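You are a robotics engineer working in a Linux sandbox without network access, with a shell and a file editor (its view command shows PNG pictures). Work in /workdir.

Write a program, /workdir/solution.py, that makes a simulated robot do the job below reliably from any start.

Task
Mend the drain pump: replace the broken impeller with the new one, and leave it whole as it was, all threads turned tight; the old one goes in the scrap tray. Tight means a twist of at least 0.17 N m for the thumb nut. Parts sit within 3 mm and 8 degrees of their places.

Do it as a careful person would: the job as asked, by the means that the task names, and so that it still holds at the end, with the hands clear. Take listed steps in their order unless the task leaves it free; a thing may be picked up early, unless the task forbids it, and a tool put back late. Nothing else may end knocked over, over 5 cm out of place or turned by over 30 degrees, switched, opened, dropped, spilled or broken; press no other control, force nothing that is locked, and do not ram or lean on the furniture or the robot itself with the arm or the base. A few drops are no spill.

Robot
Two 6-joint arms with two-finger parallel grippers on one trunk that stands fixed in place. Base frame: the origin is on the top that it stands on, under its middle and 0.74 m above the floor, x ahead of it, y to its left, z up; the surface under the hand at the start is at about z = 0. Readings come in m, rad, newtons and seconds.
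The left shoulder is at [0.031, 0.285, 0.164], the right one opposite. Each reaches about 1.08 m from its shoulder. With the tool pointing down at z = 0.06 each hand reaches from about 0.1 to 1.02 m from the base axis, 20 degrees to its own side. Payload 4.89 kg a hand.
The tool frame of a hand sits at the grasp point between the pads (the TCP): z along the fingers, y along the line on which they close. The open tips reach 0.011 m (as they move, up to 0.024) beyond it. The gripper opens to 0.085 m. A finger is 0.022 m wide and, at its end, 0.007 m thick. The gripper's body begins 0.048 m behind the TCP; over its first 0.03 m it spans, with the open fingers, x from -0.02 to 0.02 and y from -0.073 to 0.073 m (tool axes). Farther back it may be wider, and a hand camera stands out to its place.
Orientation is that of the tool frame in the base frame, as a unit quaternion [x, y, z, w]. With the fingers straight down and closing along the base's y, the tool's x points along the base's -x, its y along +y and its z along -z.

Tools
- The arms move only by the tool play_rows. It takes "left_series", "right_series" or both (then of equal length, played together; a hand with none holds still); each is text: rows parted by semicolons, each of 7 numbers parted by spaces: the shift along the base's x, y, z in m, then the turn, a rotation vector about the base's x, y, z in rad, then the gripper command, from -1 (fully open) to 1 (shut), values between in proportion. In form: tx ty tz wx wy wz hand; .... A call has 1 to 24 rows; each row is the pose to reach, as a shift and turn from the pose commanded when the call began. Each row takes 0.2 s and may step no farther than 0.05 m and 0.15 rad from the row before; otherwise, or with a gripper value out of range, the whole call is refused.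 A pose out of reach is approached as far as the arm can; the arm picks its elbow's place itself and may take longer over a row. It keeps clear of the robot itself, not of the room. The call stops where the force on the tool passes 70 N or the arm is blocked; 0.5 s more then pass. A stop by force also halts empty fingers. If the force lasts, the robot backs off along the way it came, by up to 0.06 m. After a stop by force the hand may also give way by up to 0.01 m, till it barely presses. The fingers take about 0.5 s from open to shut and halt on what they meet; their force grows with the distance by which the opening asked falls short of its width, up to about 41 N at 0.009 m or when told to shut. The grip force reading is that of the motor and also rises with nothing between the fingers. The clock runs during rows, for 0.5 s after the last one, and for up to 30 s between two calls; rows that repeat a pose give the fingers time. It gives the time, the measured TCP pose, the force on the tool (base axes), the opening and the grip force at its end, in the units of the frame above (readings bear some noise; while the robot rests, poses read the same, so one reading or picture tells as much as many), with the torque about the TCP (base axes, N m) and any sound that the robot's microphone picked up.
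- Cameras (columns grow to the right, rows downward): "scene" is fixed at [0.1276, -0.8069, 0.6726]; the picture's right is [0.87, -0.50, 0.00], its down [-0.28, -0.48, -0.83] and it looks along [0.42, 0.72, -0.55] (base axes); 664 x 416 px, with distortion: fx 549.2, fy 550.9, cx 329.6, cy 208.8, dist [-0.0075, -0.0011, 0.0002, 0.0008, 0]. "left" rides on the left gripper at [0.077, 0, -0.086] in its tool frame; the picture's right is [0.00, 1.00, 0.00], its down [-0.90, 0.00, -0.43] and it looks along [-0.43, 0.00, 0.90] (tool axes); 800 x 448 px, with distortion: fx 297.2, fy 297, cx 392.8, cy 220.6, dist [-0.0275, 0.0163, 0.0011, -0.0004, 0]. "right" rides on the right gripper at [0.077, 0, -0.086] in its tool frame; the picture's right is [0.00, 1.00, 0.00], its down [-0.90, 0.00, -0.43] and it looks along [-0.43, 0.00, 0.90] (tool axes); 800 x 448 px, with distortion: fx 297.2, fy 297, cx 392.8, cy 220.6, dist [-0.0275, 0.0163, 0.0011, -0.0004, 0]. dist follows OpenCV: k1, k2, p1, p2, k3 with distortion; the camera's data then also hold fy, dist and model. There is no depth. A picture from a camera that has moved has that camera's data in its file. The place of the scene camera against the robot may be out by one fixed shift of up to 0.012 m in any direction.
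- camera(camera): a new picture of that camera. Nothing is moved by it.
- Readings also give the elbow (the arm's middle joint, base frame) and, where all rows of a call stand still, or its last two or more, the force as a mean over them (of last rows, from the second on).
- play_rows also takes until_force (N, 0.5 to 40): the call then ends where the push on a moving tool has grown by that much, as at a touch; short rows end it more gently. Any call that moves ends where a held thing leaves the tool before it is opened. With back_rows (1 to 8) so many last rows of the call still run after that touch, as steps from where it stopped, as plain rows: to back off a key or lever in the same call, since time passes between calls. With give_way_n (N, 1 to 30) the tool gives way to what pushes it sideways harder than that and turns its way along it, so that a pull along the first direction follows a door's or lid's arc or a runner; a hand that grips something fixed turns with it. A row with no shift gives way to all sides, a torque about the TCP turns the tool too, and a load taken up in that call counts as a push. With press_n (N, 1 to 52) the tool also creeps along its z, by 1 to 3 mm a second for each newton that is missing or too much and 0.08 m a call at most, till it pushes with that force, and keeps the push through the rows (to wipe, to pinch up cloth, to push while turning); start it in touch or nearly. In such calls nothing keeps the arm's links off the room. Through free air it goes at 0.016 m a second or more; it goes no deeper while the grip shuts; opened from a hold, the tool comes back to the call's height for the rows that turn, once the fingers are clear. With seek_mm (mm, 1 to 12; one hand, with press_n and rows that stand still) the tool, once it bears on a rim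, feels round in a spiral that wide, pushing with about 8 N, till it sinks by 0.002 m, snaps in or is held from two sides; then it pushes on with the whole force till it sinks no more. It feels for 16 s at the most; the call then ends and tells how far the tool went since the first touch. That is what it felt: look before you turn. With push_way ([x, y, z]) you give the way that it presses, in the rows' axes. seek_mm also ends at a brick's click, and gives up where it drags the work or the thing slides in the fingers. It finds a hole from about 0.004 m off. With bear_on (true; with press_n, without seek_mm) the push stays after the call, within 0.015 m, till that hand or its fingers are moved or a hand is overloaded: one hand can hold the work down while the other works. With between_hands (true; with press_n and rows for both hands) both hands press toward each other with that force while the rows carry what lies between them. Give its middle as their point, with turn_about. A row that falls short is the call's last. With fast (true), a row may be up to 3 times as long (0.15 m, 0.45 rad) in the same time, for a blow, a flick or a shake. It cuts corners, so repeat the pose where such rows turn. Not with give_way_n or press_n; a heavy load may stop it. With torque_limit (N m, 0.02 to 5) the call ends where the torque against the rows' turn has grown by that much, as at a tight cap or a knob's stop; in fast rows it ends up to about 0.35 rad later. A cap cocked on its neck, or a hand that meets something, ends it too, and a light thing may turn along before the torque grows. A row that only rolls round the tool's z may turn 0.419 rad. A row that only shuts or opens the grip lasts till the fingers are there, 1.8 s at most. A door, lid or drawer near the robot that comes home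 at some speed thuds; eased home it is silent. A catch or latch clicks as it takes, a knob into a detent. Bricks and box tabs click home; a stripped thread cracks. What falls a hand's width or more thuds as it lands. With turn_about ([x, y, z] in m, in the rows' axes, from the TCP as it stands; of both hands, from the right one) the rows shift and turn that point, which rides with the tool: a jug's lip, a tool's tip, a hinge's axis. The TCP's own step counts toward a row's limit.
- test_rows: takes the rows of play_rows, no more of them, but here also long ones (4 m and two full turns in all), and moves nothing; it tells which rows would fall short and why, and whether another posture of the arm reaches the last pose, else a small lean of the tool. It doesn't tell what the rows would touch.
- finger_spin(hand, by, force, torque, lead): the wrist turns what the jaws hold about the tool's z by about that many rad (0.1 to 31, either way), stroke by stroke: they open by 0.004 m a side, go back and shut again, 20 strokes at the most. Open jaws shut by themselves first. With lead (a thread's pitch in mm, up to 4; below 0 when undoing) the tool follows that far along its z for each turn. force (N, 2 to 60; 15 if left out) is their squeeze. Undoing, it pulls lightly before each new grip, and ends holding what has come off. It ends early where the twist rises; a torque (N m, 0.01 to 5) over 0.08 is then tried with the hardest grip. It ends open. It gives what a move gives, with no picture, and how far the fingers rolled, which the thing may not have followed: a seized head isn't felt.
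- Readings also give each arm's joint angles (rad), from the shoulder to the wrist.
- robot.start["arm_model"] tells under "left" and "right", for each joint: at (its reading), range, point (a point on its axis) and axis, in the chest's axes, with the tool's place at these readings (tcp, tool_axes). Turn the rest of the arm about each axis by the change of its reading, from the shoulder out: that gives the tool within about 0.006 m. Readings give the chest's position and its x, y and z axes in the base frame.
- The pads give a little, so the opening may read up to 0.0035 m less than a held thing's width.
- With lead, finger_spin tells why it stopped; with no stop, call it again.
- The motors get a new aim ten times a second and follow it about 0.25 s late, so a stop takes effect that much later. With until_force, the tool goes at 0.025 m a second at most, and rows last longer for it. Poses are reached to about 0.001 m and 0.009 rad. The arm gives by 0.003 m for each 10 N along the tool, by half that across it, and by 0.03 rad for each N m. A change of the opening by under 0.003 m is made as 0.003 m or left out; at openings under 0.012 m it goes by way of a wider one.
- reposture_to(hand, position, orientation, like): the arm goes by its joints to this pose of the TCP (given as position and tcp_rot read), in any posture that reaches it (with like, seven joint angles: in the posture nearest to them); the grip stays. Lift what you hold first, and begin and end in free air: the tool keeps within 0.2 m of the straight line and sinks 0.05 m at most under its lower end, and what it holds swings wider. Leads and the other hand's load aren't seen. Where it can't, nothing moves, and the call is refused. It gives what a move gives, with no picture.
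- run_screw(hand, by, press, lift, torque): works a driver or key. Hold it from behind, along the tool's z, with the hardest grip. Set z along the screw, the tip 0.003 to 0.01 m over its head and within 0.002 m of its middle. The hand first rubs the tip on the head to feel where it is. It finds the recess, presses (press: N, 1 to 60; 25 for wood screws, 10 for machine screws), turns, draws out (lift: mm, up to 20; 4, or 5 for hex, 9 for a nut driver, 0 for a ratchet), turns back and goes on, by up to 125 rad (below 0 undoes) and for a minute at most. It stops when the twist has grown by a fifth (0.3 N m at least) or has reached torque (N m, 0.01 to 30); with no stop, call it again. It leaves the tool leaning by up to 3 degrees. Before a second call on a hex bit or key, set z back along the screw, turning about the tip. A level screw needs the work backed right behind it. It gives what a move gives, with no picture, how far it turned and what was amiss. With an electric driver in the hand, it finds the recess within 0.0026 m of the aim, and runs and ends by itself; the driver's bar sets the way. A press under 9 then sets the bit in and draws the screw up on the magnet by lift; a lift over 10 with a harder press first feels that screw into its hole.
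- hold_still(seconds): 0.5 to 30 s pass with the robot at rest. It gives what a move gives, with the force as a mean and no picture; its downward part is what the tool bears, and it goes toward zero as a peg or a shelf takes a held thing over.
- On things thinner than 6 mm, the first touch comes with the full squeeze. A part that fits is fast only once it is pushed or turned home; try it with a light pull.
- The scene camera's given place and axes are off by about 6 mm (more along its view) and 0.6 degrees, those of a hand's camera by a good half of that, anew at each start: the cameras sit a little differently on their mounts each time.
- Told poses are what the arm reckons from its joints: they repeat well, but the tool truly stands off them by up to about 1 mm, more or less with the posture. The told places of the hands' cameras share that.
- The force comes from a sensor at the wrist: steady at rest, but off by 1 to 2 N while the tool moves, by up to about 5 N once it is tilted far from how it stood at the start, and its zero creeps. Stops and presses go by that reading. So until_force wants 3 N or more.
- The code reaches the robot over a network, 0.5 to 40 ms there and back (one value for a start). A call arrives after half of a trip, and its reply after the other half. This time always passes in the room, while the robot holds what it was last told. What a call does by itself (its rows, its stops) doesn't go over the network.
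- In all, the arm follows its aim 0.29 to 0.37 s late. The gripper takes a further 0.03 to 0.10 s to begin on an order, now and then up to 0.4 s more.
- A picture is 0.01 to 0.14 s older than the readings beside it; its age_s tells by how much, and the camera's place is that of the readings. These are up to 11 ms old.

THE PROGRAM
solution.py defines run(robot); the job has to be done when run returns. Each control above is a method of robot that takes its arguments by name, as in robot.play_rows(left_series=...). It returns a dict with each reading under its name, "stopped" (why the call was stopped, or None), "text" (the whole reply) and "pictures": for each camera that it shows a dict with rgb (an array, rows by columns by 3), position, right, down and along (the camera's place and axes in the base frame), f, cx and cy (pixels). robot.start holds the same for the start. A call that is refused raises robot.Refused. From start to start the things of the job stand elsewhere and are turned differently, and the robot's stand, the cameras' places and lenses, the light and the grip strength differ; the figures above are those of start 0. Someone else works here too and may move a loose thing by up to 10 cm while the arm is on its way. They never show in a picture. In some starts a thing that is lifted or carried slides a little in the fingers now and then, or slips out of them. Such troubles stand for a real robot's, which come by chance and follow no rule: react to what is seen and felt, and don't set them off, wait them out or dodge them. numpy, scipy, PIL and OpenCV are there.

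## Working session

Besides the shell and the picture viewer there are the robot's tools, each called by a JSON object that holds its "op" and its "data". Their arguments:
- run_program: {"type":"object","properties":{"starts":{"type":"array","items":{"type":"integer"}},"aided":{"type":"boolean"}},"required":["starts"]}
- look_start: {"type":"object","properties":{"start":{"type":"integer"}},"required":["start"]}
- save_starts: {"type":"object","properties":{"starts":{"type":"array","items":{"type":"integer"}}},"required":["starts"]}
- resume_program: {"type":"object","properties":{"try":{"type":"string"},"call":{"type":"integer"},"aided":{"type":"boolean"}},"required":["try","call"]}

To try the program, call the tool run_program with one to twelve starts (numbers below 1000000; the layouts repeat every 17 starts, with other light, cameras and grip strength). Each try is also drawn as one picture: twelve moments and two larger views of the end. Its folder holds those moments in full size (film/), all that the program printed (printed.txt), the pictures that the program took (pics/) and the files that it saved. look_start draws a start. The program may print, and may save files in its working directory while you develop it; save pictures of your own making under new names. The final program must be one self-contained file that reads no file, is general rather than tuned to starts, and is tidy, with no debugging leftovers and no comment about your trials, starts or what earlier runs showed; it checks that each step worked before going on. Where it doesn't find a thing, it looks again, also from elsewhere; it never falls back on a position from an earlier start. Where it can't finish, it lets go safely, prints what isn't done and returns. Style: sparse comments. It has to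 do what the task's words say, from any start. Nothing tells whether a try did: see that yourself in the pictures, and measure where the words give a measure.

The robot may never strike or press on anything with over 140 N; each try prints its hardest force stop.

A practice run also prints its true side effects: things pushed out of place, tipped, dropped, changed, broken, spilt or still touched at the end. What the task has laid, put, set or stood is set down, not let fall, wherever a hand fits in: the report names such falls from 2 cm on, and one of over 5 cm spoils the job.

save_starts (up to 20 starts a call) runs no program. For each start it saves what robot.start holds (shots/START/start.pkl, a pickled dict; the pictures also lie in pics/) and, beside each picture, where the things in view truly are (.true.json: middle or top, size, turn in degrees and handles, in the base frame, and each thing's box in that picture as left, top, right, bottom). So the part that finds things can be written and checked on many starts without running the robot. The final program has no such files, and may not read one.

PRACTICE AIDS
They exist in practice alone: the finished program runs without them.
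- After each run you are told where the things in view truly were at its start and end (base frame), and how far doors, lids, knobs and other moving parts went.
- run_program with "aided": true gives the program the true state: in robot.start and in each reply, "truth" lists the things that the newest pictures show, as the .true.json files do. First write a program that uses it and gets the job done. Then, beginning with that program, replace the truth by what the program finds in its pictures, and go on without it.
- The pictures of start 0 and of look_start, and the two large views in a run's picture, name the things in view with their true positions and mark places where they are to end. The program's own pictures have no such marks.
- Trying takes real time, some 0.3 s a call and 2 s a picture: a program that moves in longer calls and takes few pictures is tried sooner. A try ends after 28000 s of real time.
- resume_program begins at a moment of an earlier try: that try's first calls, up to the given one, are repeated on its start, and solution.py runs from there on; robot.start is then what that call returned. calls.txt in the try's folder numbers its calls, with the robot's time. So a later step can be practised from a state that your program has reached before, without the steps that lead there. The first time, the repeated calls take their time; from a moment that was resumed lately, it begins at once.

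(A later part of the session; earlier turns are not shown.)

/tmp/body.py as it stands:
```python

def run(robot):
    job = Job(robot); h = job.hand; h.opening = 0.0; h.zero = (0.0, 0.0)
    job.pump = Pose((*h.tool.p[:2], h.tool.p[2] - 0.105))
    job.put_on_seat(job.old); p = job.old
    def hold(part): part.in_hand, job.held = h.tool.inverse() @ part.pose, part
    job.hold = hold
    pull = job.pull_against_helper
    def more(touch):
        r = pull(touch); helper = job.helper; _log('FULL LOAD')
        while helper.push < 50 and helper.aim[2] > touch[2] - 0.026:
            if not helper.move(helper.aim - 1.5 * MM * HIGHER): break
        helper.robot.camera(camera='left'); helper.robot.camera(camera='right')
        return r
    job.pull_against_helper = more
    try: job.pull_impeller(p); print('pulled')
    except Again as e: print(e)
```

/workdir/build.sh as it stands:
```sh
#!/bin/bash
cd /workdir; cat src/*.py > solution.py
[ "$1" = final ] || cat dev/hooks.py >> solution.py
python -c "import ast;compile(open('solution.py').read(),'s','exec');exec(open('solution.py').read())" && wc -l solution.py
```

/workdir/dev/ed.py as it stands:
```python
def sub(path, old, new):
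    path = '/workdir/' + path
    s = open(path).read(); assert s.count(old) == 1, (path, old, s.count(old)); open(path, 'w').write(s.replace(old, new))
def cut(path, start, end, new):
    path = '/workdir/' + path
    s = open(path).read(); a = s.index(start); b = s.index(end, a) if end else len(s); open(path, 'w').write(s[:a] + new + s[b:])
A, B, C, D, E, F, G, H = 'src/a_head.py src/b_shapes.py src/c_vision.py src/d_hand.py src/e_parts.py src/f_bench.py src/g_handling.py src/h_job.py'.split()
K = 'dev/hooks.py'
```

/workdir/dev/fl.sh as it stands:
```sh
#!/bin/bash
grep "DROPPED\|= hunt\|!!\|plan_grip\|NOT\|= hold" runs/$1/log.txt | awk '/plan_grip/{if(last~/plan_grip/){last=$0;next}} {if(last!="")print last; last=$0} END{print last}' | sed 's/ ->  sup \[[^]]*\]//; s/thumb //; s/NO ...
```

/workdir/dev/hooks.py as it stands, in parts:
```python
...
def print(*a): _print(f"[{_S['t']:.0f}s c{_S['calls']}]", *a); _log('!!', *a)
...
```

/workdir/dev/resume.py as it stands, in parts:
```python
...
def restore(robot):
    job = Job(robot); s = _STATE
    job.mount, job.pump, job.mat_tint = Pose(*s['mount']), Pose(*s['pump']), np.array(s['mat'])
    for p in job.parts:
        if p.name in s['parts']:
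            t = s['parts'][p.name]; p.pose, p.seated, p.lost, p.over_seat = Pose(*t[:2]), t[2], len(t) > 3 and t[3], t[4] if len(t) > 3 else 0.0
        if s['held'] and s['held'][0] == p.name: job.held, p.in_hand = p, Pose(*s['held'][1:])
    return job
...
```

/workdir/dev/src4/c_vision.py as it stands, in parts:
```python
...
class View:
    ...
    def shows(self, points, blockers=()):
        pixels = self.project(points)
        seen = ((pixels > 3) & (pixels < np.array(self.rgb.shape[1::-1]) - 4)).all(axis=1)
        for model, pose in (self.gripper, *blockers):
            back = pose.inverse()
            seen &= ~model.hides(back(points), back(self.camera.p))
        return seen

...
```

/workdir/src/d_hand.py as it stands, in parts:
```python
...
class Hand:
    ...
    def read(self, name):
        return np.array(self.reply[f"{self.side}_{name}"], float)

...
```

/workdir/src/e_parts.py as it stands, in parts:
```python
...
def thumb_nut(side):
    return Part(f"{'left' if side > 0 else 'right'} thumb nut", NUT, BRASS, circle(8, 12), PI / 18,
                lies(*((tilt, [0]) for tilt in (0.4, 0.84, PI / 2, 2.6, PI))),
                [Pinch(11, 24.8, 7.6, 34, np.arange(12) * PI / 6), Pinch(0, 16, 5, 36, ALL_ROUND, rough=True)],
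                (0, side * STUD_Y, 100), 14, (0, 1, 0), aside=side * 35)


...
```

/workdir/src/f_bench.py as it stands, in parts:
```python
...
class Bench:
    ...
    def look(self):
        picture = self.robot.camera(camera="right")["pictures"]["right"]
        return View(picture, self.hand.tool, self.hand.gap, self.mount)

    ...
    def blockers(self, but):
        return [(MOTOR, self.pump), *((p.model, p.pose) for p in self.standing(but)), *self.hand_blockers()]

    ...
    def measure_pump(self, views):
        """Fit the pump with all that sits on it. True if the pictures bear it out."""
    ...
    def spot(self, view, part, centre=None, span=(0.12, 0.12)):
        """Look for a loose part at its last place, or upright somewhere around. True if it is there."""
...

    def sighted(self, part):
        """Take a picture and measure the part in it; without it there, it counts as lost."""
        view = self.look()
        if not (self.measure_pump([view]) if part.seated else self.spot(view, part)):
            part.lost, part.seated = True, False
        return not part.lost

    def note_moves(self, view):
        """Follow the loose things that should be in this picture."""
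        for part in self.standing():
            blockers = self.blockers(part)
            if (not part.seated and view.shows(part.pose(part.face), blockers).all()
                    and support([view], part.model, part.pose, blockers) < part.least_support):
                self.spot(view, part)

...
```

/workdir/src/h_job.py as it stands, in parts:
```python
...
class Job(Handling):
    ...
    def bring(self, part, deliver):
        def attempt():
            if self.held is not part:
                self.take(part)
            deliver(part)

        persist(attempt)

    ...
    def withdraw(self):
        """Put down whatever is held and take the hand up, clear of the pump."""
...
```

```bash
cd /workdir && for s in 0 3 4; do echo "== $s"; grep "LOOK" runs/051_start$s/log.txt | sed -n '15,$p' | grep -o "thumb nut \[[0-9]* [-0-9]* [0-9][0-9]\][^;]*;" | uniq -c; sed -n '/DROPPED/,$p' runs/051_start$s/log.txt | grep "= hunt\|= spot\|NOT\|plan_grip\|gap 0.0" | grep -v "to \[[-0-9. ]* 2[0-9][0-9]\.[0-9]\]" | sed 's/ ->  sup \[[^]]*\]//; s/ thumb nut//; s/NOT stopped.*/NOT/; s/0000000.*//; s/ Mz [-0-9.]*//; s/ in part [^w]*/ /' | cut -c1-150 | head -32; done
```

```text
== 0
     51 thumb nut [391 -23 21] 22.0/180;
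[170s c81]   = hunt right merit 0.73 [390.5 -22.8 27.6] yaw 0.1 tilt 180.0
[170s c81]  = plan_grip right [394.0 -9.7 37.5] [-0.0 50.0 75.0] w 0.016
[203s c84]  = spot right -> False sup [0.0] [390.5 -22.8 27.6] yaw 40.1 tilt 180.0
[219s c94]   = hunt right merit 0.66 [390.7 -23.0 27.6] yaw -112.6 tilt 180.0
[219s c94]  = plan_grip right [389.4 -12.7 37.0] [0.0 50.0 97.4] w 0.0248
[250s c97]  = spot right -> False sup [0.0] [390.7 -23.0 27.6] yaw 37.4 tilt 180.0
[266s c107]   = hunt right merit 0.65 [390.7 -22.9 27.6] yaw 67.5 tilt 180.0
[266s c107]  = plan_grip right [389.3 -12.6 37.0] [0.0 50.0 97.5] w 0.0248
[299s c110]  = spot right -> False sup [0.0] [390.7 -22.9 27.6] yaw 37.5 tilt 180.0
[315s c120]   = hunt right merit 0.63 [390.8 -22.7 27.6] yaw -22.4 tilt 180.0
[315s c120]  = plan_grip right [394.3 -9.6 37.5] [-0.0 50.0 75.0] w 0.016
[348s c123]  = spot right -> False sup [0.0] [390.8 -22.7 27.6] yaw 37.6 tilt 180.0
[364s c133]   = hunt right merit 0.60 [390.8 -22.9 27.6] yaw 0.2 tilt 180.0
[364s c133]  = plan_grip right [387.2 -9.9 37.5] [0.0 50.0 105.0] w 0.016
[395s c136]  = spot right -> False sup [0.0] [390.8 -22.9 27.6] yaw 40.2 tilt 180.0
[411s c146]   = hunt right merit 0.58 [385.7 -22.7 31.7] yaw -3.1 tilt 149.0
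[411s c146]  = plan_grip right [380.8 -8.0 38.9] [-0.0 -40.0 -60.0] w 0.016
[448s c150]  = spot right -> True sup [0.52] [385.8 -22.7 31.7] yaw 32.8 tilt 149.0
[448s c150]  = plan_grip right [380.9 -8.0 38.9] [-0.0 -40.0 -60.0] w 0.016
[460s c153]  = spot right -> False sup [0.36] [385.8 -22.7 31.7] yaw 32.8 tilt 149.0
[474s c163]   = hunt right merit 0.62 [394.4 -26.6 31.7] yaw 124.7 tilt 149.0
[474s c163]  = plan_grip right [391.3 -11.2 40.9] [-11.0 -40.1 -68.9] w 0.0248
[509s c167]  = spot right -> False sup [0.38] [394.4 -26.6 31.7] yaw 46.3 tilt 149.0
[520s c176]   = hunt right merit 0.56 [390.6 -22.8 27.6] yaw 0.2 tilt 180.0
[520s c176]  = plan_grip right [393.0 -14.0 39.7] [-0.0 50.0 75.0] w 0.016
[554s c179]  = spot right -> False sup [0.0] [390.6 -22.8 27.6] yaw 40.2 tilt 180.0
[569s c189]   = hunt right merit 0.58 [392.7 -28.4 31.7] yaw 107.3 tilt 149.0
[569s c189]  = plan_grip right [391.3 -12.7 42.7] [5.8 49.2 101.1] w 0.0248
[602s c192]  = spot right -> False sup [0.0] [392.7 -28.4 31.7] yaw 40.3 tilt 149.0
[618s c202]   = hunt right merit 0.52 [390.7 -22.7 27.6] yaw 135.0 tilt 180.0
[618s c202]  = plan_grip right [394.2 -9.7 37.5] [-0.0 50.0 75.0] w 0.016
[652s c205]  = spot right -> False sup [0.0] [390.7 -22.7 27.6] yaw 35.0 tilt 180.0
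== 3
     50 thumb nut [411 -20 26] -24.0/90;
[169s c80]   = hunt left merit 0.65 [416.4 -27.3 17.1] yaw 154.2 tilt 48.1
[169s c80]  = plan_grip left [411.5 -11.4 39.2] [-0.0 50.0 90.0] w 0.016
[202s c83]  = spot left -> False sup [0.05] [416.4 -27.3 17.1] yaw -4.8 tilt 48.1
[218s c93]   = hunt left merit 0.75 [414.1 -13.5 24.3] yaw -113.8 tilt 90.0
[218s c93]  = plan_grip left [407.4 -11.2 43.5] [-22.7 47.7 56.8] w 0.0248
[250s c96]  = spot left -> False sup [0.0] [414.1 -13.5 24.3] yaw 66.2 tilt 90.0
[265s c105]   = hunt left merit 0.54 [406.4 -24.5 24.3] yaw 49.6 tilt 90.0
[265s c105]  = plan_grip left [418.0 -6.0 42.2] [-10.5 29.7 46.9] w 0.0248
[299s c108]  = spot left -> False sup [0.0] [406.4 -24.5 24.3] yaw -130.4 tilt 90.0
[313s c117]   = hunt left merit 0.69 [414.1 -13.5 24.3] yaw -112.6 tilt 90.0
[313s c117]  = plan_grip left [407.4 -11.4 43.5] [-22.7 47.7 58.0] w 0.0248
[345s c120]  = spot left -> False sup [0.0] [414.1 -13.5 24.3] yaw 67.4 tilt 90.0
[360s c129]   = hunt left merit 0.66 [414.1 -13.8 24.3] yaw -112.2 tilt 90.0
[360s c129]  = plan_grip left [411.3 -4.2 38.1] [-0.0 50.0 90.0] w 0.016
[393s c132]  = spot left -> False sup [0.14] [414.1 -13.8 24.3] yaw 67.8 tilt 90.0
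[409s c142]   = hunt left merit 0.64 [417.4 -26.5 17.1] yaw 163.4 tilt 48.1
[409s c142]  = plan_grip left [415.7 -11.9 39.2] [-0.0 50.0 75.0] w 0.016
[441s c145]  = spot left -> False sup [0.0] [417.4 -26.5 17.1] yaw 4.4 tilt 48.1
[456s c155]   = hunt left merit 0.62 [414.0 -13.4 24.3] yaw -112.4 tilt 90.0
[456s c155]  = plan_grip left [407.3 -11.3 43.5] [-22.7 47.7 58.2] w 0.0248
[489s c158]  = spot left -> False sup [0.0] [414.0 -13.4 24.3] yaw 67.6 tilt 90.0
[503s c167]   = hunt left merit 0.59 [415.4 -18.2 17.1] yaw -135.6 tilt 48.1
[503s c167]  = plan_grip left [408.2 -9.6 42.3] [-25.6 52.9 53.8] w 0.0248
[537s c170]  = spot left -> False sup [0.0] [415.4 -18.2 17.1] yaw 44.4 tilt 48.1
[552s c179]   = hunt left merit 0.63 [404.6 -31.1 24.3] yaw 54.9 tilt 90.0
[552s c179]  = plan_grip left [400.6 -10.9 38.0] [0.0 50.0 120.0] w 0.016
[584s c182]  = spot left -> False sup [0.29] [404.6 -31.1 24.3] yaw 54.9 tilt 90.0
[600s c192]   = hunt left merit 0.58 [406.9 -18.0 32.0] yaw -63.9 tilt 149.0
[600s c192]  = plan_grip left [404.1 -13.6 42.7] [16.8 -46.3 -96.8] w 0.0248
[639s c196]  = spot left -> False sup [0.45] [406.9 -18.0 32.0] yaw 60.1 tilt 149.0
== 4
     52 thumb nut [391 -21 21] 34.0/180;
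[170s c80]   = hunt right merit 0.69 [391.3 -20.9 27.8] yaw -157.2 tilt 180.0
[170s c80]  = plan_grip right [387.3 -11.3 37.2] [0.0 50.0 112.8] w 0.0248
[203s c83]  = spot right -> False sup [0.0] [391.3 -20.9 27.8] yaw 172.8 tilt 180.0
[220s c93]   = hunt right merit 0.66 [391.3 -20.9 27.8] yaw 112.8 tilt 180.0
[220s c93]  = plan_grip right [392.6 -10.6 37.2] [0.0 50.0 82.8] w 0.0248
[251s c96]  = spot right -> False sup [0.0] [391.3 -20.9 27.8] yaw 172.8 tilt 180.0
[267s c106]   = hunt right merit 0.63 [391.3 -20.6 27.8] yaw 90.3 tilt 180.0
[267s c106]  = plan_grip right [392.4 -14.1 38.7] [-0.0 -40.0 -99.7] w 0.0248
[306s c110]  = spot right -> True sup [0.53] [392.5 -21.1 27.8] yaw 170.3 tilt 180.0
[306s c110]  = plan_grip right [393.6 -14.6 38.7] [-0.0 -40.0 -99.7] w 0.0248
[316s c113]  = spot right -> True sup [0.5] [391.0 -23.5 27.8] yaw 170.3 tilt 180.0
[319s c115]  ~r n=6 {'until_force': 6} to [392.1 -17.0 38.7] [-0.0 -40.0 -99.7] err [1.2 6.9 6.1] [0.0 -0.1 -0.1] F[-0.6 3.2 -1.1] gap 34.0 NOT
[336s c126]   = hunt right merit 0.62 [391.0 -20.8 27.8] yaw 157.7 tilt 180.0
[336s c126]  = plan_grip right [393.2 -10.7 37.2] [0.0 50.0 77.7] w 0.0248
[368s c129]  = spot right -> False sup [0.0] [391.0 -20.8 27.8] yaw 167.7 tilt 180.0
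[383s c139]   = hunt right merit 0.58 [391.3 -20.8 27.8] yaw -22.3 tilt 180.0
[383s c139]  = plan_grip right [388.2 -11.0 37.2] [-0.0 50.0 107.7] w 0.0248
[416s c142]  = spot right -> False sup [0.0] [391.3 -20.8 27.8] yaw 167.7 tilt 180.0
[433s c152]   = hunt right merit 0.53 [389.4 -15.8 24.2] yaw -65.5 tilt 90.0
[433s c152]  = plan_grip right [392.5 -10.0 39.1] [-0.0 -40.0 -90.0] w 0.016
[470s c156]  = spot right -> False sup [0.25] [389.4 -15.8 24.2] yaw 114.5 tilt 90.0
[482s c165]   = hunt right merit 0.56 [394.2 -25.6 31.9] yaw 116.6 tilt 149.0
[482s c165]  = plan_grip right [390.2 -10.6 41.5] [-5.6 -39.2 -70.1] w 0.0248
[517s c169]  = spot right -> False sup [0.43] [394.2 -25.6 31.9] yaw 162.2 tilt 149.0
[528s c178]   = hunt right merit 0.56 [391.4 -20.9 27.8] yaw -0.1 tilt 180.0
[528s c178]  = plan_grip right [393.2 -10.7 37.2] [-0.0 50.0 79.9] w 0.0248
[562s c181]  = spot right -> False sup [0.0] [391.4 -20.9 27.8] yaw 169.9 tilt 180.0
[578s c191]   = hunt right merit 0.55 [388.1 -25.4 31.9] yaw 45.6 tilt 149.0
[578s c191]  = plan_grip right [387.2 -9.6 42.8] [-0.0 -50.0 -75.0] w 0.016
[616s c195]  = spot right -> True sup [0.75] [387.8 -24.6 31.9] yaw 169.6 tilt 149.0
[616s c195]  = plan_grip right [386.9 -8.9 42.8] [-0.0 -50.0 -75.0] w 0.016
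[628s c198]  = spot right -> False sup [0.27] [387.8 -24.6 31.9] yaw 169.6 tilt 149.0
```

```bash
cd /workdir && cat > /tmp/ed5.py <<'E'
exec(open('/workdir/dev/ed.py').read())
cut(F, '''    def sighted(self, part):''', '''    def note_moves''', '''    def screened(self, view, part):
        face = part.pose(part.face)
        return (view.shows(face) & ~view.shows(face, self.blockers(part))).mean() > 0.25

    def sighted(self, part):
        """Take a picture and measure the part in it; if its place is in sight but empty, it counts as lost."""
        view = self.look()
        if not (self.measure_pump([view]) if part.seated else self.spot(view, part) or self.screened(view, part)):
            part.lost, part.seated = True, False
        return not part.lost

''')
E
python /tmp/ed5.py
cat > /tmp/bodyf.py <<'E'
def run(robot):
    job = restore(robot)
    nut = next(n for n in job.nuts if not n.seated)
    job.held = None; nut.lost = True
    try:
        job.bring(nut, job.lay_aside)
        print("nut parked")
    except Stuck as e:
        print("stuck", e)
    job.withdraw()
E
for s in 0 3 4; do grep -A8 DROPPED runs/051_start$s/log.txt | grep "DROPPED\|LOOK" | cut -c1-60; done; python dev/resume.py 051_start0 15 /tmp/bodyf.py
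```

```text
[157s c72] DROPPED right thumb nut 0.085
[161s c75]   LOOK v015 | T: pump housing [376 -70 104] -90.0
[164s c77]   LOOK v016 | T: pump housing [376 -70 104] -90.0
[156s c71] DROPPED left thumb nut 0.09500000000000001
[161s c74]   LOOK v015 | T: pump housing [376 -71 104] -90.0
[164s c76]   LOOK v016 | T: pump housing [376 -71 104] -90.0
[157s c71] DROPPED right thumb nut 0.085
[161s c74]   LOOK v015 | T: pump housing [376 -71 104] -90.0
[165s c76]   LOOK v016 | T: pump housing [376 -71 104] -90.0
```

{"op": "resume_program", "data": {"try": "051_start0", "call": 73, "aided": true}}

```text
start 0: the program ran to its end; ended at 824 s after 197 calls; force stops 0; side effects: none; picture: runs/052_start0/film.png
truly, at the start (base frame, m): pump housing middle [0.376, -0.07, 0.104], turned -90.0 degrees; clamp plate middle [0.394, -0.07, 0.111], turned -90.0 degrees; new impeller middle [0.389, 0.116, 0.022], turned -21.0 degrees; thumb nut middle [0.394, -0.014, 0.117], turned -90.0 degrees; thumb nut middle [0.394, -0.126, 0.117], turned -90.0 degrees; scrap tray top [0.434, -0.29, 0.013], turned -90.0 degrees; pump leaflet middle [0.631, -0.095, 0.133], turned -89.0 degrees; pump motor middle [0.391, -0.07, 0.066], turned -90.0 degrees; pump board middle [0.364, -0.07, 0.009], turned -90.0 degrees; scrap tray middle [0.434, -0.29, 0.022], turned -90.0 degrees
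truly, at the end (base frame, m): pump housing middle [0.376, -0.07, 0.104], turned -90.0 degrees; clamp plate middle [0.394, -0.07, 0.112], turned -90.0 degrees; new impeller middle [0.389, 0.116, 0.022], turned -21.0 degrees; thumb nut middle [0.394, -0.014, 0.117], turned -90.0 degrees; thumb nut middle [0.391, -0.023, 0.021], turned 22.0 degrees; scrap tray top [0.434, -0.29, 0.013], turned -90.0 degrees; pump motor middle [0.391, -0.07, 0.066], turned -90.0 degrees; pump board middle [0.364, -0.07, 0.009], turned -90.0 degrees; pump leaflet middle [0.631, -0.095, 0.133], turned -89.0 degrees; scrap tray middle [0.434, -0.29, 0.022], turned -90.0 degrees
[822s c196] stuck the right thumb nut could not be gripped
```

```bash
cd /workdir && python dev/resume.py 051_start3 15 /tmp/bodyf.py
```

```text
(no output)
```

{"op": "resume_program", "data": {"try": "051_start3", "call": 72, "aided": true}}

```text
start 3: the program ran to its end; ended at 1166 s after 290 calls; force stops 0; side effects: none; picture: runs/053_start3/film.png
truly, at the start (base frame, m): pump housing middle [0.376, -0.07, 0.104], turned -90.0 degrees; clamp plate middle [0.394, -0.07, 0.111], turned -90.0 degrees; new impeller middle [0.429, 0.169, 0.022], turned -90.0 degrees; thumb nut middle [0.394, -0.014, 0.117], turned -90.0 degrees; thumb nut middle [0.394, -0.126, 0.117], turned -90.0 degrees; scrap tray top [0.434, -0.29, 0.013], turned -90.0 degrees; pump leaflet middle [0.632, -0.07, 0.133], turned -90.0 degrees; pump motor middle [0.391, -0.07, 0.066], turned -90.0 degrees; scrap tray middle [0.434, -0.29, 0.022], turned -90.0 degrees; pump board middle [0.364, -0.07, 0.009], turned -90.0 degrees
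truly, at the end (base frame, m): pump housing middle [0.376, -0.071, 0.104], turned -90.0 degrees; clamp plate middle [0.394, -0.071, 0.112], turned -90.0 degrees; new impeller middle [0.429, 0.168, 0.022], turned -90.0 degrees; thumb nut middle [0.409, -0.029, 0.025], turned -2.0 degrees; scrap tray top [0.434, -0.291, 0.013], turned -90.0 degrees; pump leaflet middle [0.632, -0.07, 0.133], turned -90.0 degrees
[1151s c289] stuck the left thumb nut was not found
```

```bash
cd /workdir && python dev/resume.py 051_start4 15 /tmp/bodyf.py
```

```text
(no output)
```

{"op": "resume_program", "data": {"try": "051_start4", "call": 72, "aided": true}}

```text
start 4: the program ran to its end; ended at 374 s after 86 calls; force stops 0; side effects: none; picture: runs/054_start4/film.png
truly, at the start (base frame, m): pump housing middle [0.376, -0.07, 0.104], turned -90.0 degrees; clamp plate middle [0.394, -0.07, 0.111], turned -90.0 degrees; new impeller middle [0.409, 0.082, 0.022], turned 43.0 degrees; thumb nut middle [0.394, -0.014, 0.117], turned -90.0 degrees; thumb nut middle [0.394, -0.126, 0.117], turned -90.0 degrees; scrap tray top [0.402, -0.206, 0.013], turned -173.0 degrees; pump leaflet middle [0.636, -0.033, 0.133], turned -90.0 degrees; scrap tray middle [0.402, -0.206, 0.022], turned -173.0 degrees; pump motor middle [0.391, -0.07, 0.066], turned -90.0 degrees; pump board middle [0.364, -0.07, 0.009], turned -90.0 degrees
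truly, at the end (base frame, m): pump housing middle [0.376, -0.071, 0.104], turned -90.0 degrees; clamp plate middle [0.394, -0.071, 0.112], turned -90.0 degrees; new impeller middle [0.409, 0.082, 0.022], turned 43.0 degrees; thumb nut middle [0.394, -0.015, 0.117], turned -90.0 degrees; thumb nut middle [0.264, -0.105, 0.017], turned -42.0 degrees; scrap tray top [0.402, -0.206, 0.013], turned -173.0 degrees; pump motor middle [0.391, -0.071, 0.066], turned -90.0 degrees; pump board middle [0.364, -0.07, 0.009], turned -90.0 degrees; scrap tray middle [0.402, -0.206, 0.022], turned -173.0 degrees; pump leaflet middle [0.636, -0.033, 0.133], turned -90.0 degrees
[233s c28] Trying again: the right thumb nut does not stand upright yet.
[303s c57] Trying again: the right thumb nut does not stand upright yet.
[372s c85] nut parked
```

```bash
cd /workdir; for r in 052_start0 053_start3; do echo "== $r"; grep "LOOK" runs/$r/log.txt | grep -o "thumb nut \[[0-9]* [-0-9]* [0-9][0-9]\][^;]*;" | uniq -c; grep "= hunt\|= spot\|NOT\|plan_grip\|gap 0.0\|give_way\|!!" runs/$r/log.txt | grep -v "to \[[-0-9. ]* 2[0-9][0-9]\.[0-9]\]" | sed 's/ ->  sup \[[^]]*\]//; s/ thumb nut//; s/NOT stopped.*/NOT/; s/0000000.*//; s/ Mz [-0-9.]*//; s/ in part [^w]*/ /' | cut -c1-165 | head -48; done
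```

```text
== 052_start0
     60 thumb nut [391 -23 21] 22.0/180;
[170s c8]   = hunt right merit 0.70 [390.8 -22.7 27.6] yaw 67.6 tilt 180.0
[170s c8]  = plan_grip right [389.5 -12.5 37.0] [0.0 50.0 97.6] w 0.0248
[203s c11]  = spot right -> False sup [0.0] [390.8 -22.7 27.6] yaw 37.6 tilt 180.0
[203s c11]  = plan_grip right [389.5 -12.5 37.0] [0.0 50.0 97.6] w 0.0248
[214s c14]  = spot right -> True sup [0.75] [390.8 -22.7 27.6] yaw 37.6 tilt 180.0
[217s c16]  ~r n=6 {'until_force': 6} to [389.5 -12.5 37.0] [0.0 50.0 97.6] err [0.0 3.5 2.5] [0.1 0.0 -0.3] F[-0.7 2.4 0.3] gap 33.8 NOT
[238s c28]   = hunt right merit 0.65 [390.8 -22.7 27.6] yaw -179.9 tilt 180.0
[238s c28]  = plan_grip right [394.3 -9.6 37.5] [-0.0 50.0 75.0] w 0.016
[271s c31]  = spot right -> False sup [0.0] [390.8 -22.7 27.6] yaw 40.1 tilt 180.0
[271s c31]  = plan_grip right [394.3 -9.6 37.5] [-0.0 50.0 75.0] w 0.016
[282s c34]  = spot right -> True sup [0.65] [391.1 -22.9 27.6] yaw 40.1 tilt 180.0
[285s c36]  ~r n=5 {'until_force': 6} to [394.6 -9.9 37.5] [-0.0 50.0 75.0] err [-0.0 3.2 1.3] [0.3 -0.2 -0.2] F[0.9 2.5 1.9] gap 37.1 NOT
[305s c48]   = hunt right merit 0.62 [390.8 -22.8 27.6] yaw 45.1 tilt 180.0
[305s c48]  = plan_grip right [393.4 -12.8 37.0] [-0.0 50.0 75.1] w 0.0248
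[338s c51]  = spot right -> False sup [0.0] [390.8 -22.8 27.6] yaw 45.1 tilt 180.0
[338s c51]  = plan_grip right [393.4 -12.8 37.0] [-0.0 50.0 75.1] w 0.0248
[349s c54]  = spot right -> True sup [0.59] [390.8 -23.0 27.6] yaw 45.1 tilt 180.0
[352s c56]  ~r n=6 {'until_force': 6} to [393.5 -13.0 37.0] [-0.0 50.0 75.1] err [1.3 6.1 5.1] [-0.1 -0.1 -0.2] F[1.2 2.5 1.1] gap 33.8 NOT
[372s c68]   = hunt right merit 0.65 [390.6 -23.0 27.6] yaw -134.9 tilt 180.0
[372s c68]  = plan_grip right [393.3 -12.9 37.0] [0.0 50.0 75.1] w 0.0248
[405s c71]  = spot right -> False sup [0.0] [390.6 -23.0 27.6] yaw 45.1 tilt 180.0
[405s c71]  = plan_grip right [393.3 -12.9 37.0] [0.0 50.0 75.1] w 0.0248
[416s c74]  = spot right -> True sup [0.62] [390.5 -22.9 27.6] yaw 45.1 tilt 180.0
[419s c76]  ~r n=6 {'until_force': 6} to [393.2 -12.9 37.0] [0.0 50.0 75.1] err [1.8 5.7 3.7] [0.4 0.3 0.2] F[0.6 3.0 0.4] gap 33.8 NOT
[440s c88]   = hunt right merit 0.60 [393.1 -28.4 31.7] yaw 111.1 tilt 149.0
[440s c88]  = plan_grip right [389.7 -10.0 39.3] [5.8 49.2 104.8] w 0.0248
[472s c91]  = spot right -> False sup [0.0] [393.1 -28.4 31.7] yaw 44.1 tilt 149.0
[472s c91]  = plan_grip right [389.7 -10.0 39.3] [5.8 49.2 104.8] w 0.0248
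[482s c94]  = spot right -> True sup [0.67] [393.0 -28.8 31.7] yaw 43.7 tilt 149.0
[485s c96]  ~r n=6 {'until_force': 6} to [389.7 -10.4 39.3] [5.8 49.2 104.5] err [-0.3 2.7 1.8] [0.1 0.0 -0.2] F[0.0 2.8 0.7] gap 33.8 NOT
[506s c108]   = hunt right merit 0.59 [390.6 -23.1 27.6] yaw 180.0 tilt 180.0
[506s c108]  = plan_grip right [388.8 -12.9 37.0] [0.0 50.0 100.0] w 0.0248
[539s c111]  = spot right -> False sup [0.0] [390.6 -23.1 27.6] yaw 40.0 tilt 180.0
[539s c111]  = plan_grip right [388.8 -12.9 37.0] [0.0 50.0 100.0] w 0.0248
[550s c114]  = spot right -> True sup [0.75] [390.8 -23.2 27.6] yaw 40.0 tilt 180.0
[553s c116]  ~r n=6 {'until_force': 6} to [389.0 -12.9 37.0] [0.0 50.0 100.0] err [0.4 4.2 2.9] [0.0 -0.3 -0.2] F[0.4 2.6 0.1] gap 33.8 NOT
[574s c128]   = hunt right merit 0.55 [387.7 -25.9 31.7] yaw 48.3 tilt 149.0
[574s c128]  = plan_grip right [392.5 -10.6 42.3] [-11.6 49.9 60.8] w 0.0248
[605s c131]  = spot right -> False sup [0.0] [387.7 -25.9 31.7] yaw 39.7 tilt 149.0
[605s c131]  = plan_grip right [392.5 -10.6 42.3] [-11.6 49.9 60.8] w 0.0248
[615s c134]  = spot right -> True sup [0.51] [387.9 -25.7 31.7] yaw 39.7 tilt 149.0
[618s c136]  ~r n=6 {'until_force': 6} to [392.8 -10.4 42.3] [-11.6 49.9 60.8] err [2.3 6.1 3.4] [-0.1 -0.1 -0.3] F[0.4 2.4 1.0] gap 33.8 NOT
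[638s c148]   = hunt right merit 0.58 [389.1 -18.8 31.7] yaw -68.9 tilt 149.0
[638s c148]  = plan_grip right [385.8 -11.7 39.0] [5.9 50.5 122.1] w 0.0248
[669s c151]  = spot right -> False sup [0.0] [389.1 -18.8 31.7] yaw 32.7 tilt 149.0
[669s c151]  = plan_grip right [385.8 -11.7 39.0] [5.9 50.5 122.1] w 0.0248
[681s c154]  = spot right -> True sup [0.53] [389.9 -18.9 31.7] yaw 32.4 tilt 149.0
[684s c156]  ~r n=6 {'until_force': 6} to [386.6 -11.7 39.0] [5.9 50.5 121.8] err [-2.9 8.2 7.0] [-0.2 0.1 0.2] F[-0.7 2.3 1.4] gap 33.8 NOT
== 053_start3
     12 thumb nut [411 -20 26] -24.0/90;
    104 thumb nut [409 -29 25] -2.0/90;
[169s c8]   = hunt left merit 0.66 [413.5 -13.7 24.3] yaw -110.1 tilt 90.0
[169s c8]  = plan_grip left [406.7 -11.9 43.5] [-22.7 47.7 60.5] w 0.0248
[200s c11]  = spot left -> False sup [0.0] [413.5 -13.7 24.3] yaw 69.9 tilt 90.0
[200s c11]  = plan_grip left [406.7 -11.9 43.5] [-22.7 47.7 60.5] w 0.0248
[210s c14]  = spot left -> True sup [0.69] [414.5 -13.4 24.3] yaw 66.3 tilt 90.0
[213s c16]  ~r n=6 {'until_force': 6} to [407.8 -11.2 43.5] [-22.7 47.7 56.9] err [0.6 4.3 3.2] [-0.5 -0.0 -0.3] F[0.4 -0.7 -1.8] gap 34.0 NOT
[233s c28]   = hunt left merit 0.71 [414.0 -13.8 24.3] yaw -113.1 tilt 90.0
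[233s c28]  = plan_grip left [411.1 -4.1 38.1] [-0.0 50.0 90.0] w 0.016
[266s c31]  = spot left -> False sup [0.13] [414.0 -13.8 24.3] yaw 66.9 tilt 90.0
[266s c31]  = plan_grip left [411.1 -4.1 38.1] [-0.0 50.0 90.0] w 0.016
[277s c34]  = spot left -> True sup [0.66] [414.2 -13.7 24.3] yaw 66.5 tilt 90.0
[281s c37]  ~r n=8 {'give_way_n': 4} to [411.4 -4.0 38.1] [-0.0 50.0 89.6] err [-0.1 4.8 4.8] [0.1 -0.2 -0.0] F[0.1 -0.5 -1.5] gap 0.0 NOT
[282s c38]  ~r n=2  to [411.3 0.8 42.9] [0.1 49.8 89.6] err [0.0 -0.1 0.0] [-0.0 -0.1 0.1] F[0.2 -0.5 -1.5] gap 0.0  
[303s c51]   = hunt left merit 0.61 [409.7 -22.5 24.3] yaw -89.1 tilt 90.0
[303s c51]  = plan_grip left [402.7 -23.3 43.5] [-22.7 47.7 81.5] w 0.0248
[333s c54]  = spot left -> False sup [0.0] [409.7 -22.5 24.3] yaw 90.9 tilt 90.0
[333s c54]  = plan_grip left [402.7 -23.3 43.5] [-22.7 47.7 81.5] w 0.0248
[344s c57]  = spot left -> False sup [0.0] [409.7 -22.5 24.3] yaw 90.9 tilt 90.0
[347s c59]  ~r n=6 {'until_force': 6} to [402.7 -23.3 43.5] [-22.7 47.7 81.5] err [-3.2 11.1 7.8] [0.2 -0.0 0.1] F[0.0 0.1 -3.0] gap 32.8 NOT
[367s c71]   = hunt left merit 0.50 [409.4 -22.7 24.3] yaw -87.2 tilt 90.0
[408s c80]   = hunt left merit 0.37 [397.7 -128.3 129.5] yaw -162.3 tilt 90.0
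[446s c89]   = hunt left merit 0.00 [562.2 -33.7 12.3] yaw 171.3 tilt 90.0
[487s c98]   = hunt left merit 0.40 [402.6 -329.5 25.3] yaw -151.1 tilt 90.0
[516s c107]   = hunt left merit 0.31 [390.2 -329.3 11.6] yaw 45.3 tilt 22.9
[542s c116]   = hunt left merit 0.27 [456.7 -343.5 29.0] yaw 3.2 tilt 149.0
[572s c125]   = hunt left merit 0.00 [415.5 158.0 21.3] yaw 94.3 tilt 90.0
[600s c134]   = hunt left merit 0.00 [427.6 160.3 14.1] yaw -150.9 tilt 48.1
[631s c143]   = hunt left merit 0.00 [307.2 -527.2 12.3] yaw -136.7 tilt 90.0
[662s c152]   = hunt left merit 0.28 [421.9 -358.0 21.3] yaw 110.9 tilt 90.0
[694s c161]   = hunt left merit 0.00 [415.2 180.6 21.3] yaw -81.8 tilt 90.0
[725s c170]   = hunt left merit 0.00 [416.6 181.1 21.3] yaw -70.3 tilt 90.0
[725s c170]  = plan_grip left [402.5 -23.7 43.5] [-22.7 47.7 83.4] w 0.0248
[747s c173]  = spot left -> False sup [0.0] [409.4 -22.7 24.3] yaw 92.8 tilt 90.0
[747s c173]  = plan_grip left [402.5 -23.7 43.5] [-22.7 47.7 83.4] w 0.0248
[758s c176]  = spot left -> False sup [0.0] [409.4 -22.7 24.3] yaw 92.8 tilt 90.0
[760s c178]  ~r n=6 {'until_force': 6} to [402.5 -23.7 43.5] [-22.7 47.7 83.4] err [-4.0 11.8 8.3] [-0.0 0.2 -0.2] F[-0.4 0.4 -2.7] gap 32.8 NOT
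[781s c190]   = hunt left merit 0.00 [541.9 -35.8 12.3] yaw -11.0 tilt 90.0
[826s c199]   = hunt left merit 0.32 [387.0 -131.2 136.3] yaw 19.7 tilt 149.0
[868s c208]   = hunt left merit 0.37 [384.0 -118.0 138.8] yaw -174.4 tilt 22.9
[913s c217]   = hunt left merit 0.41 [401.9 -328.1 25.3] yaw -150.2 tilt 90.0
[944s c226]   = hunt left merit 0.30 [382.4 -299.5 14.1] yaw 10.2 tilt 48.1
[972s c235]   = hunt left merit 0.30 [481.9 -333.3 29.0] yaw 174.1 tilt 149.0
[1003s c244]   = hunt left merit 0.00 [413.4 157.9 21.3] yaw 85.8 tilt 90.0
[1033s c253]   = hunt left merit 0.00 [426.2 160.9 14.1] yaw -148.8 tilt 48.1
[1062s c262]   = hunt left merit 0.00 [306.9 -527.1 12.3] yaw -136.6 tilt 90.0
[1092s c271]   = hunt left merit 0.00 [317.2 -518.8 5.1] yaw -140.8 tilt 48.1
[1122s c280]   = hunt left merit 0.00 [414.9 179.1 21.3] yaw -74.4 tilt 90.0
[1151s c289]   = hunt left merit 0.00 [513.8 300.7 21.3] yaw -168.8 tilt 90.0
```

```bash
cd /workdir && ls && cat build.sh && wc -l src/*.py && md5sum dev/final4.py solution.py
```

```text
build.sh
dev
pics
runs
shots
solution.py
src
src_v1
src_v2
start0
#!/bin/bash
cd /workdir; cat src/*.py > solution.py
[ "$1" = final ] || cat dev/hooks.py >> solution.py
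python -c "import ast;compile(open('solution.py').read(),'s','exec');exec(open('solution.py').read())" && wc -l solution.py
   74 src/a_head.py
  192 src/b_shapes.py
  175 src/c_vision.py
  120 src/d_hand.py
  145 src/e_parts.py
  307 src/f_bench.py
  336 src/g_handling.py
  269 src/h_job.py
 1618 total
8f1a002c58ba4d7a15d6698da3bb4d76  dev/final4.py
87400c75c9a619bf1743d781bf01a065  solution.py
```

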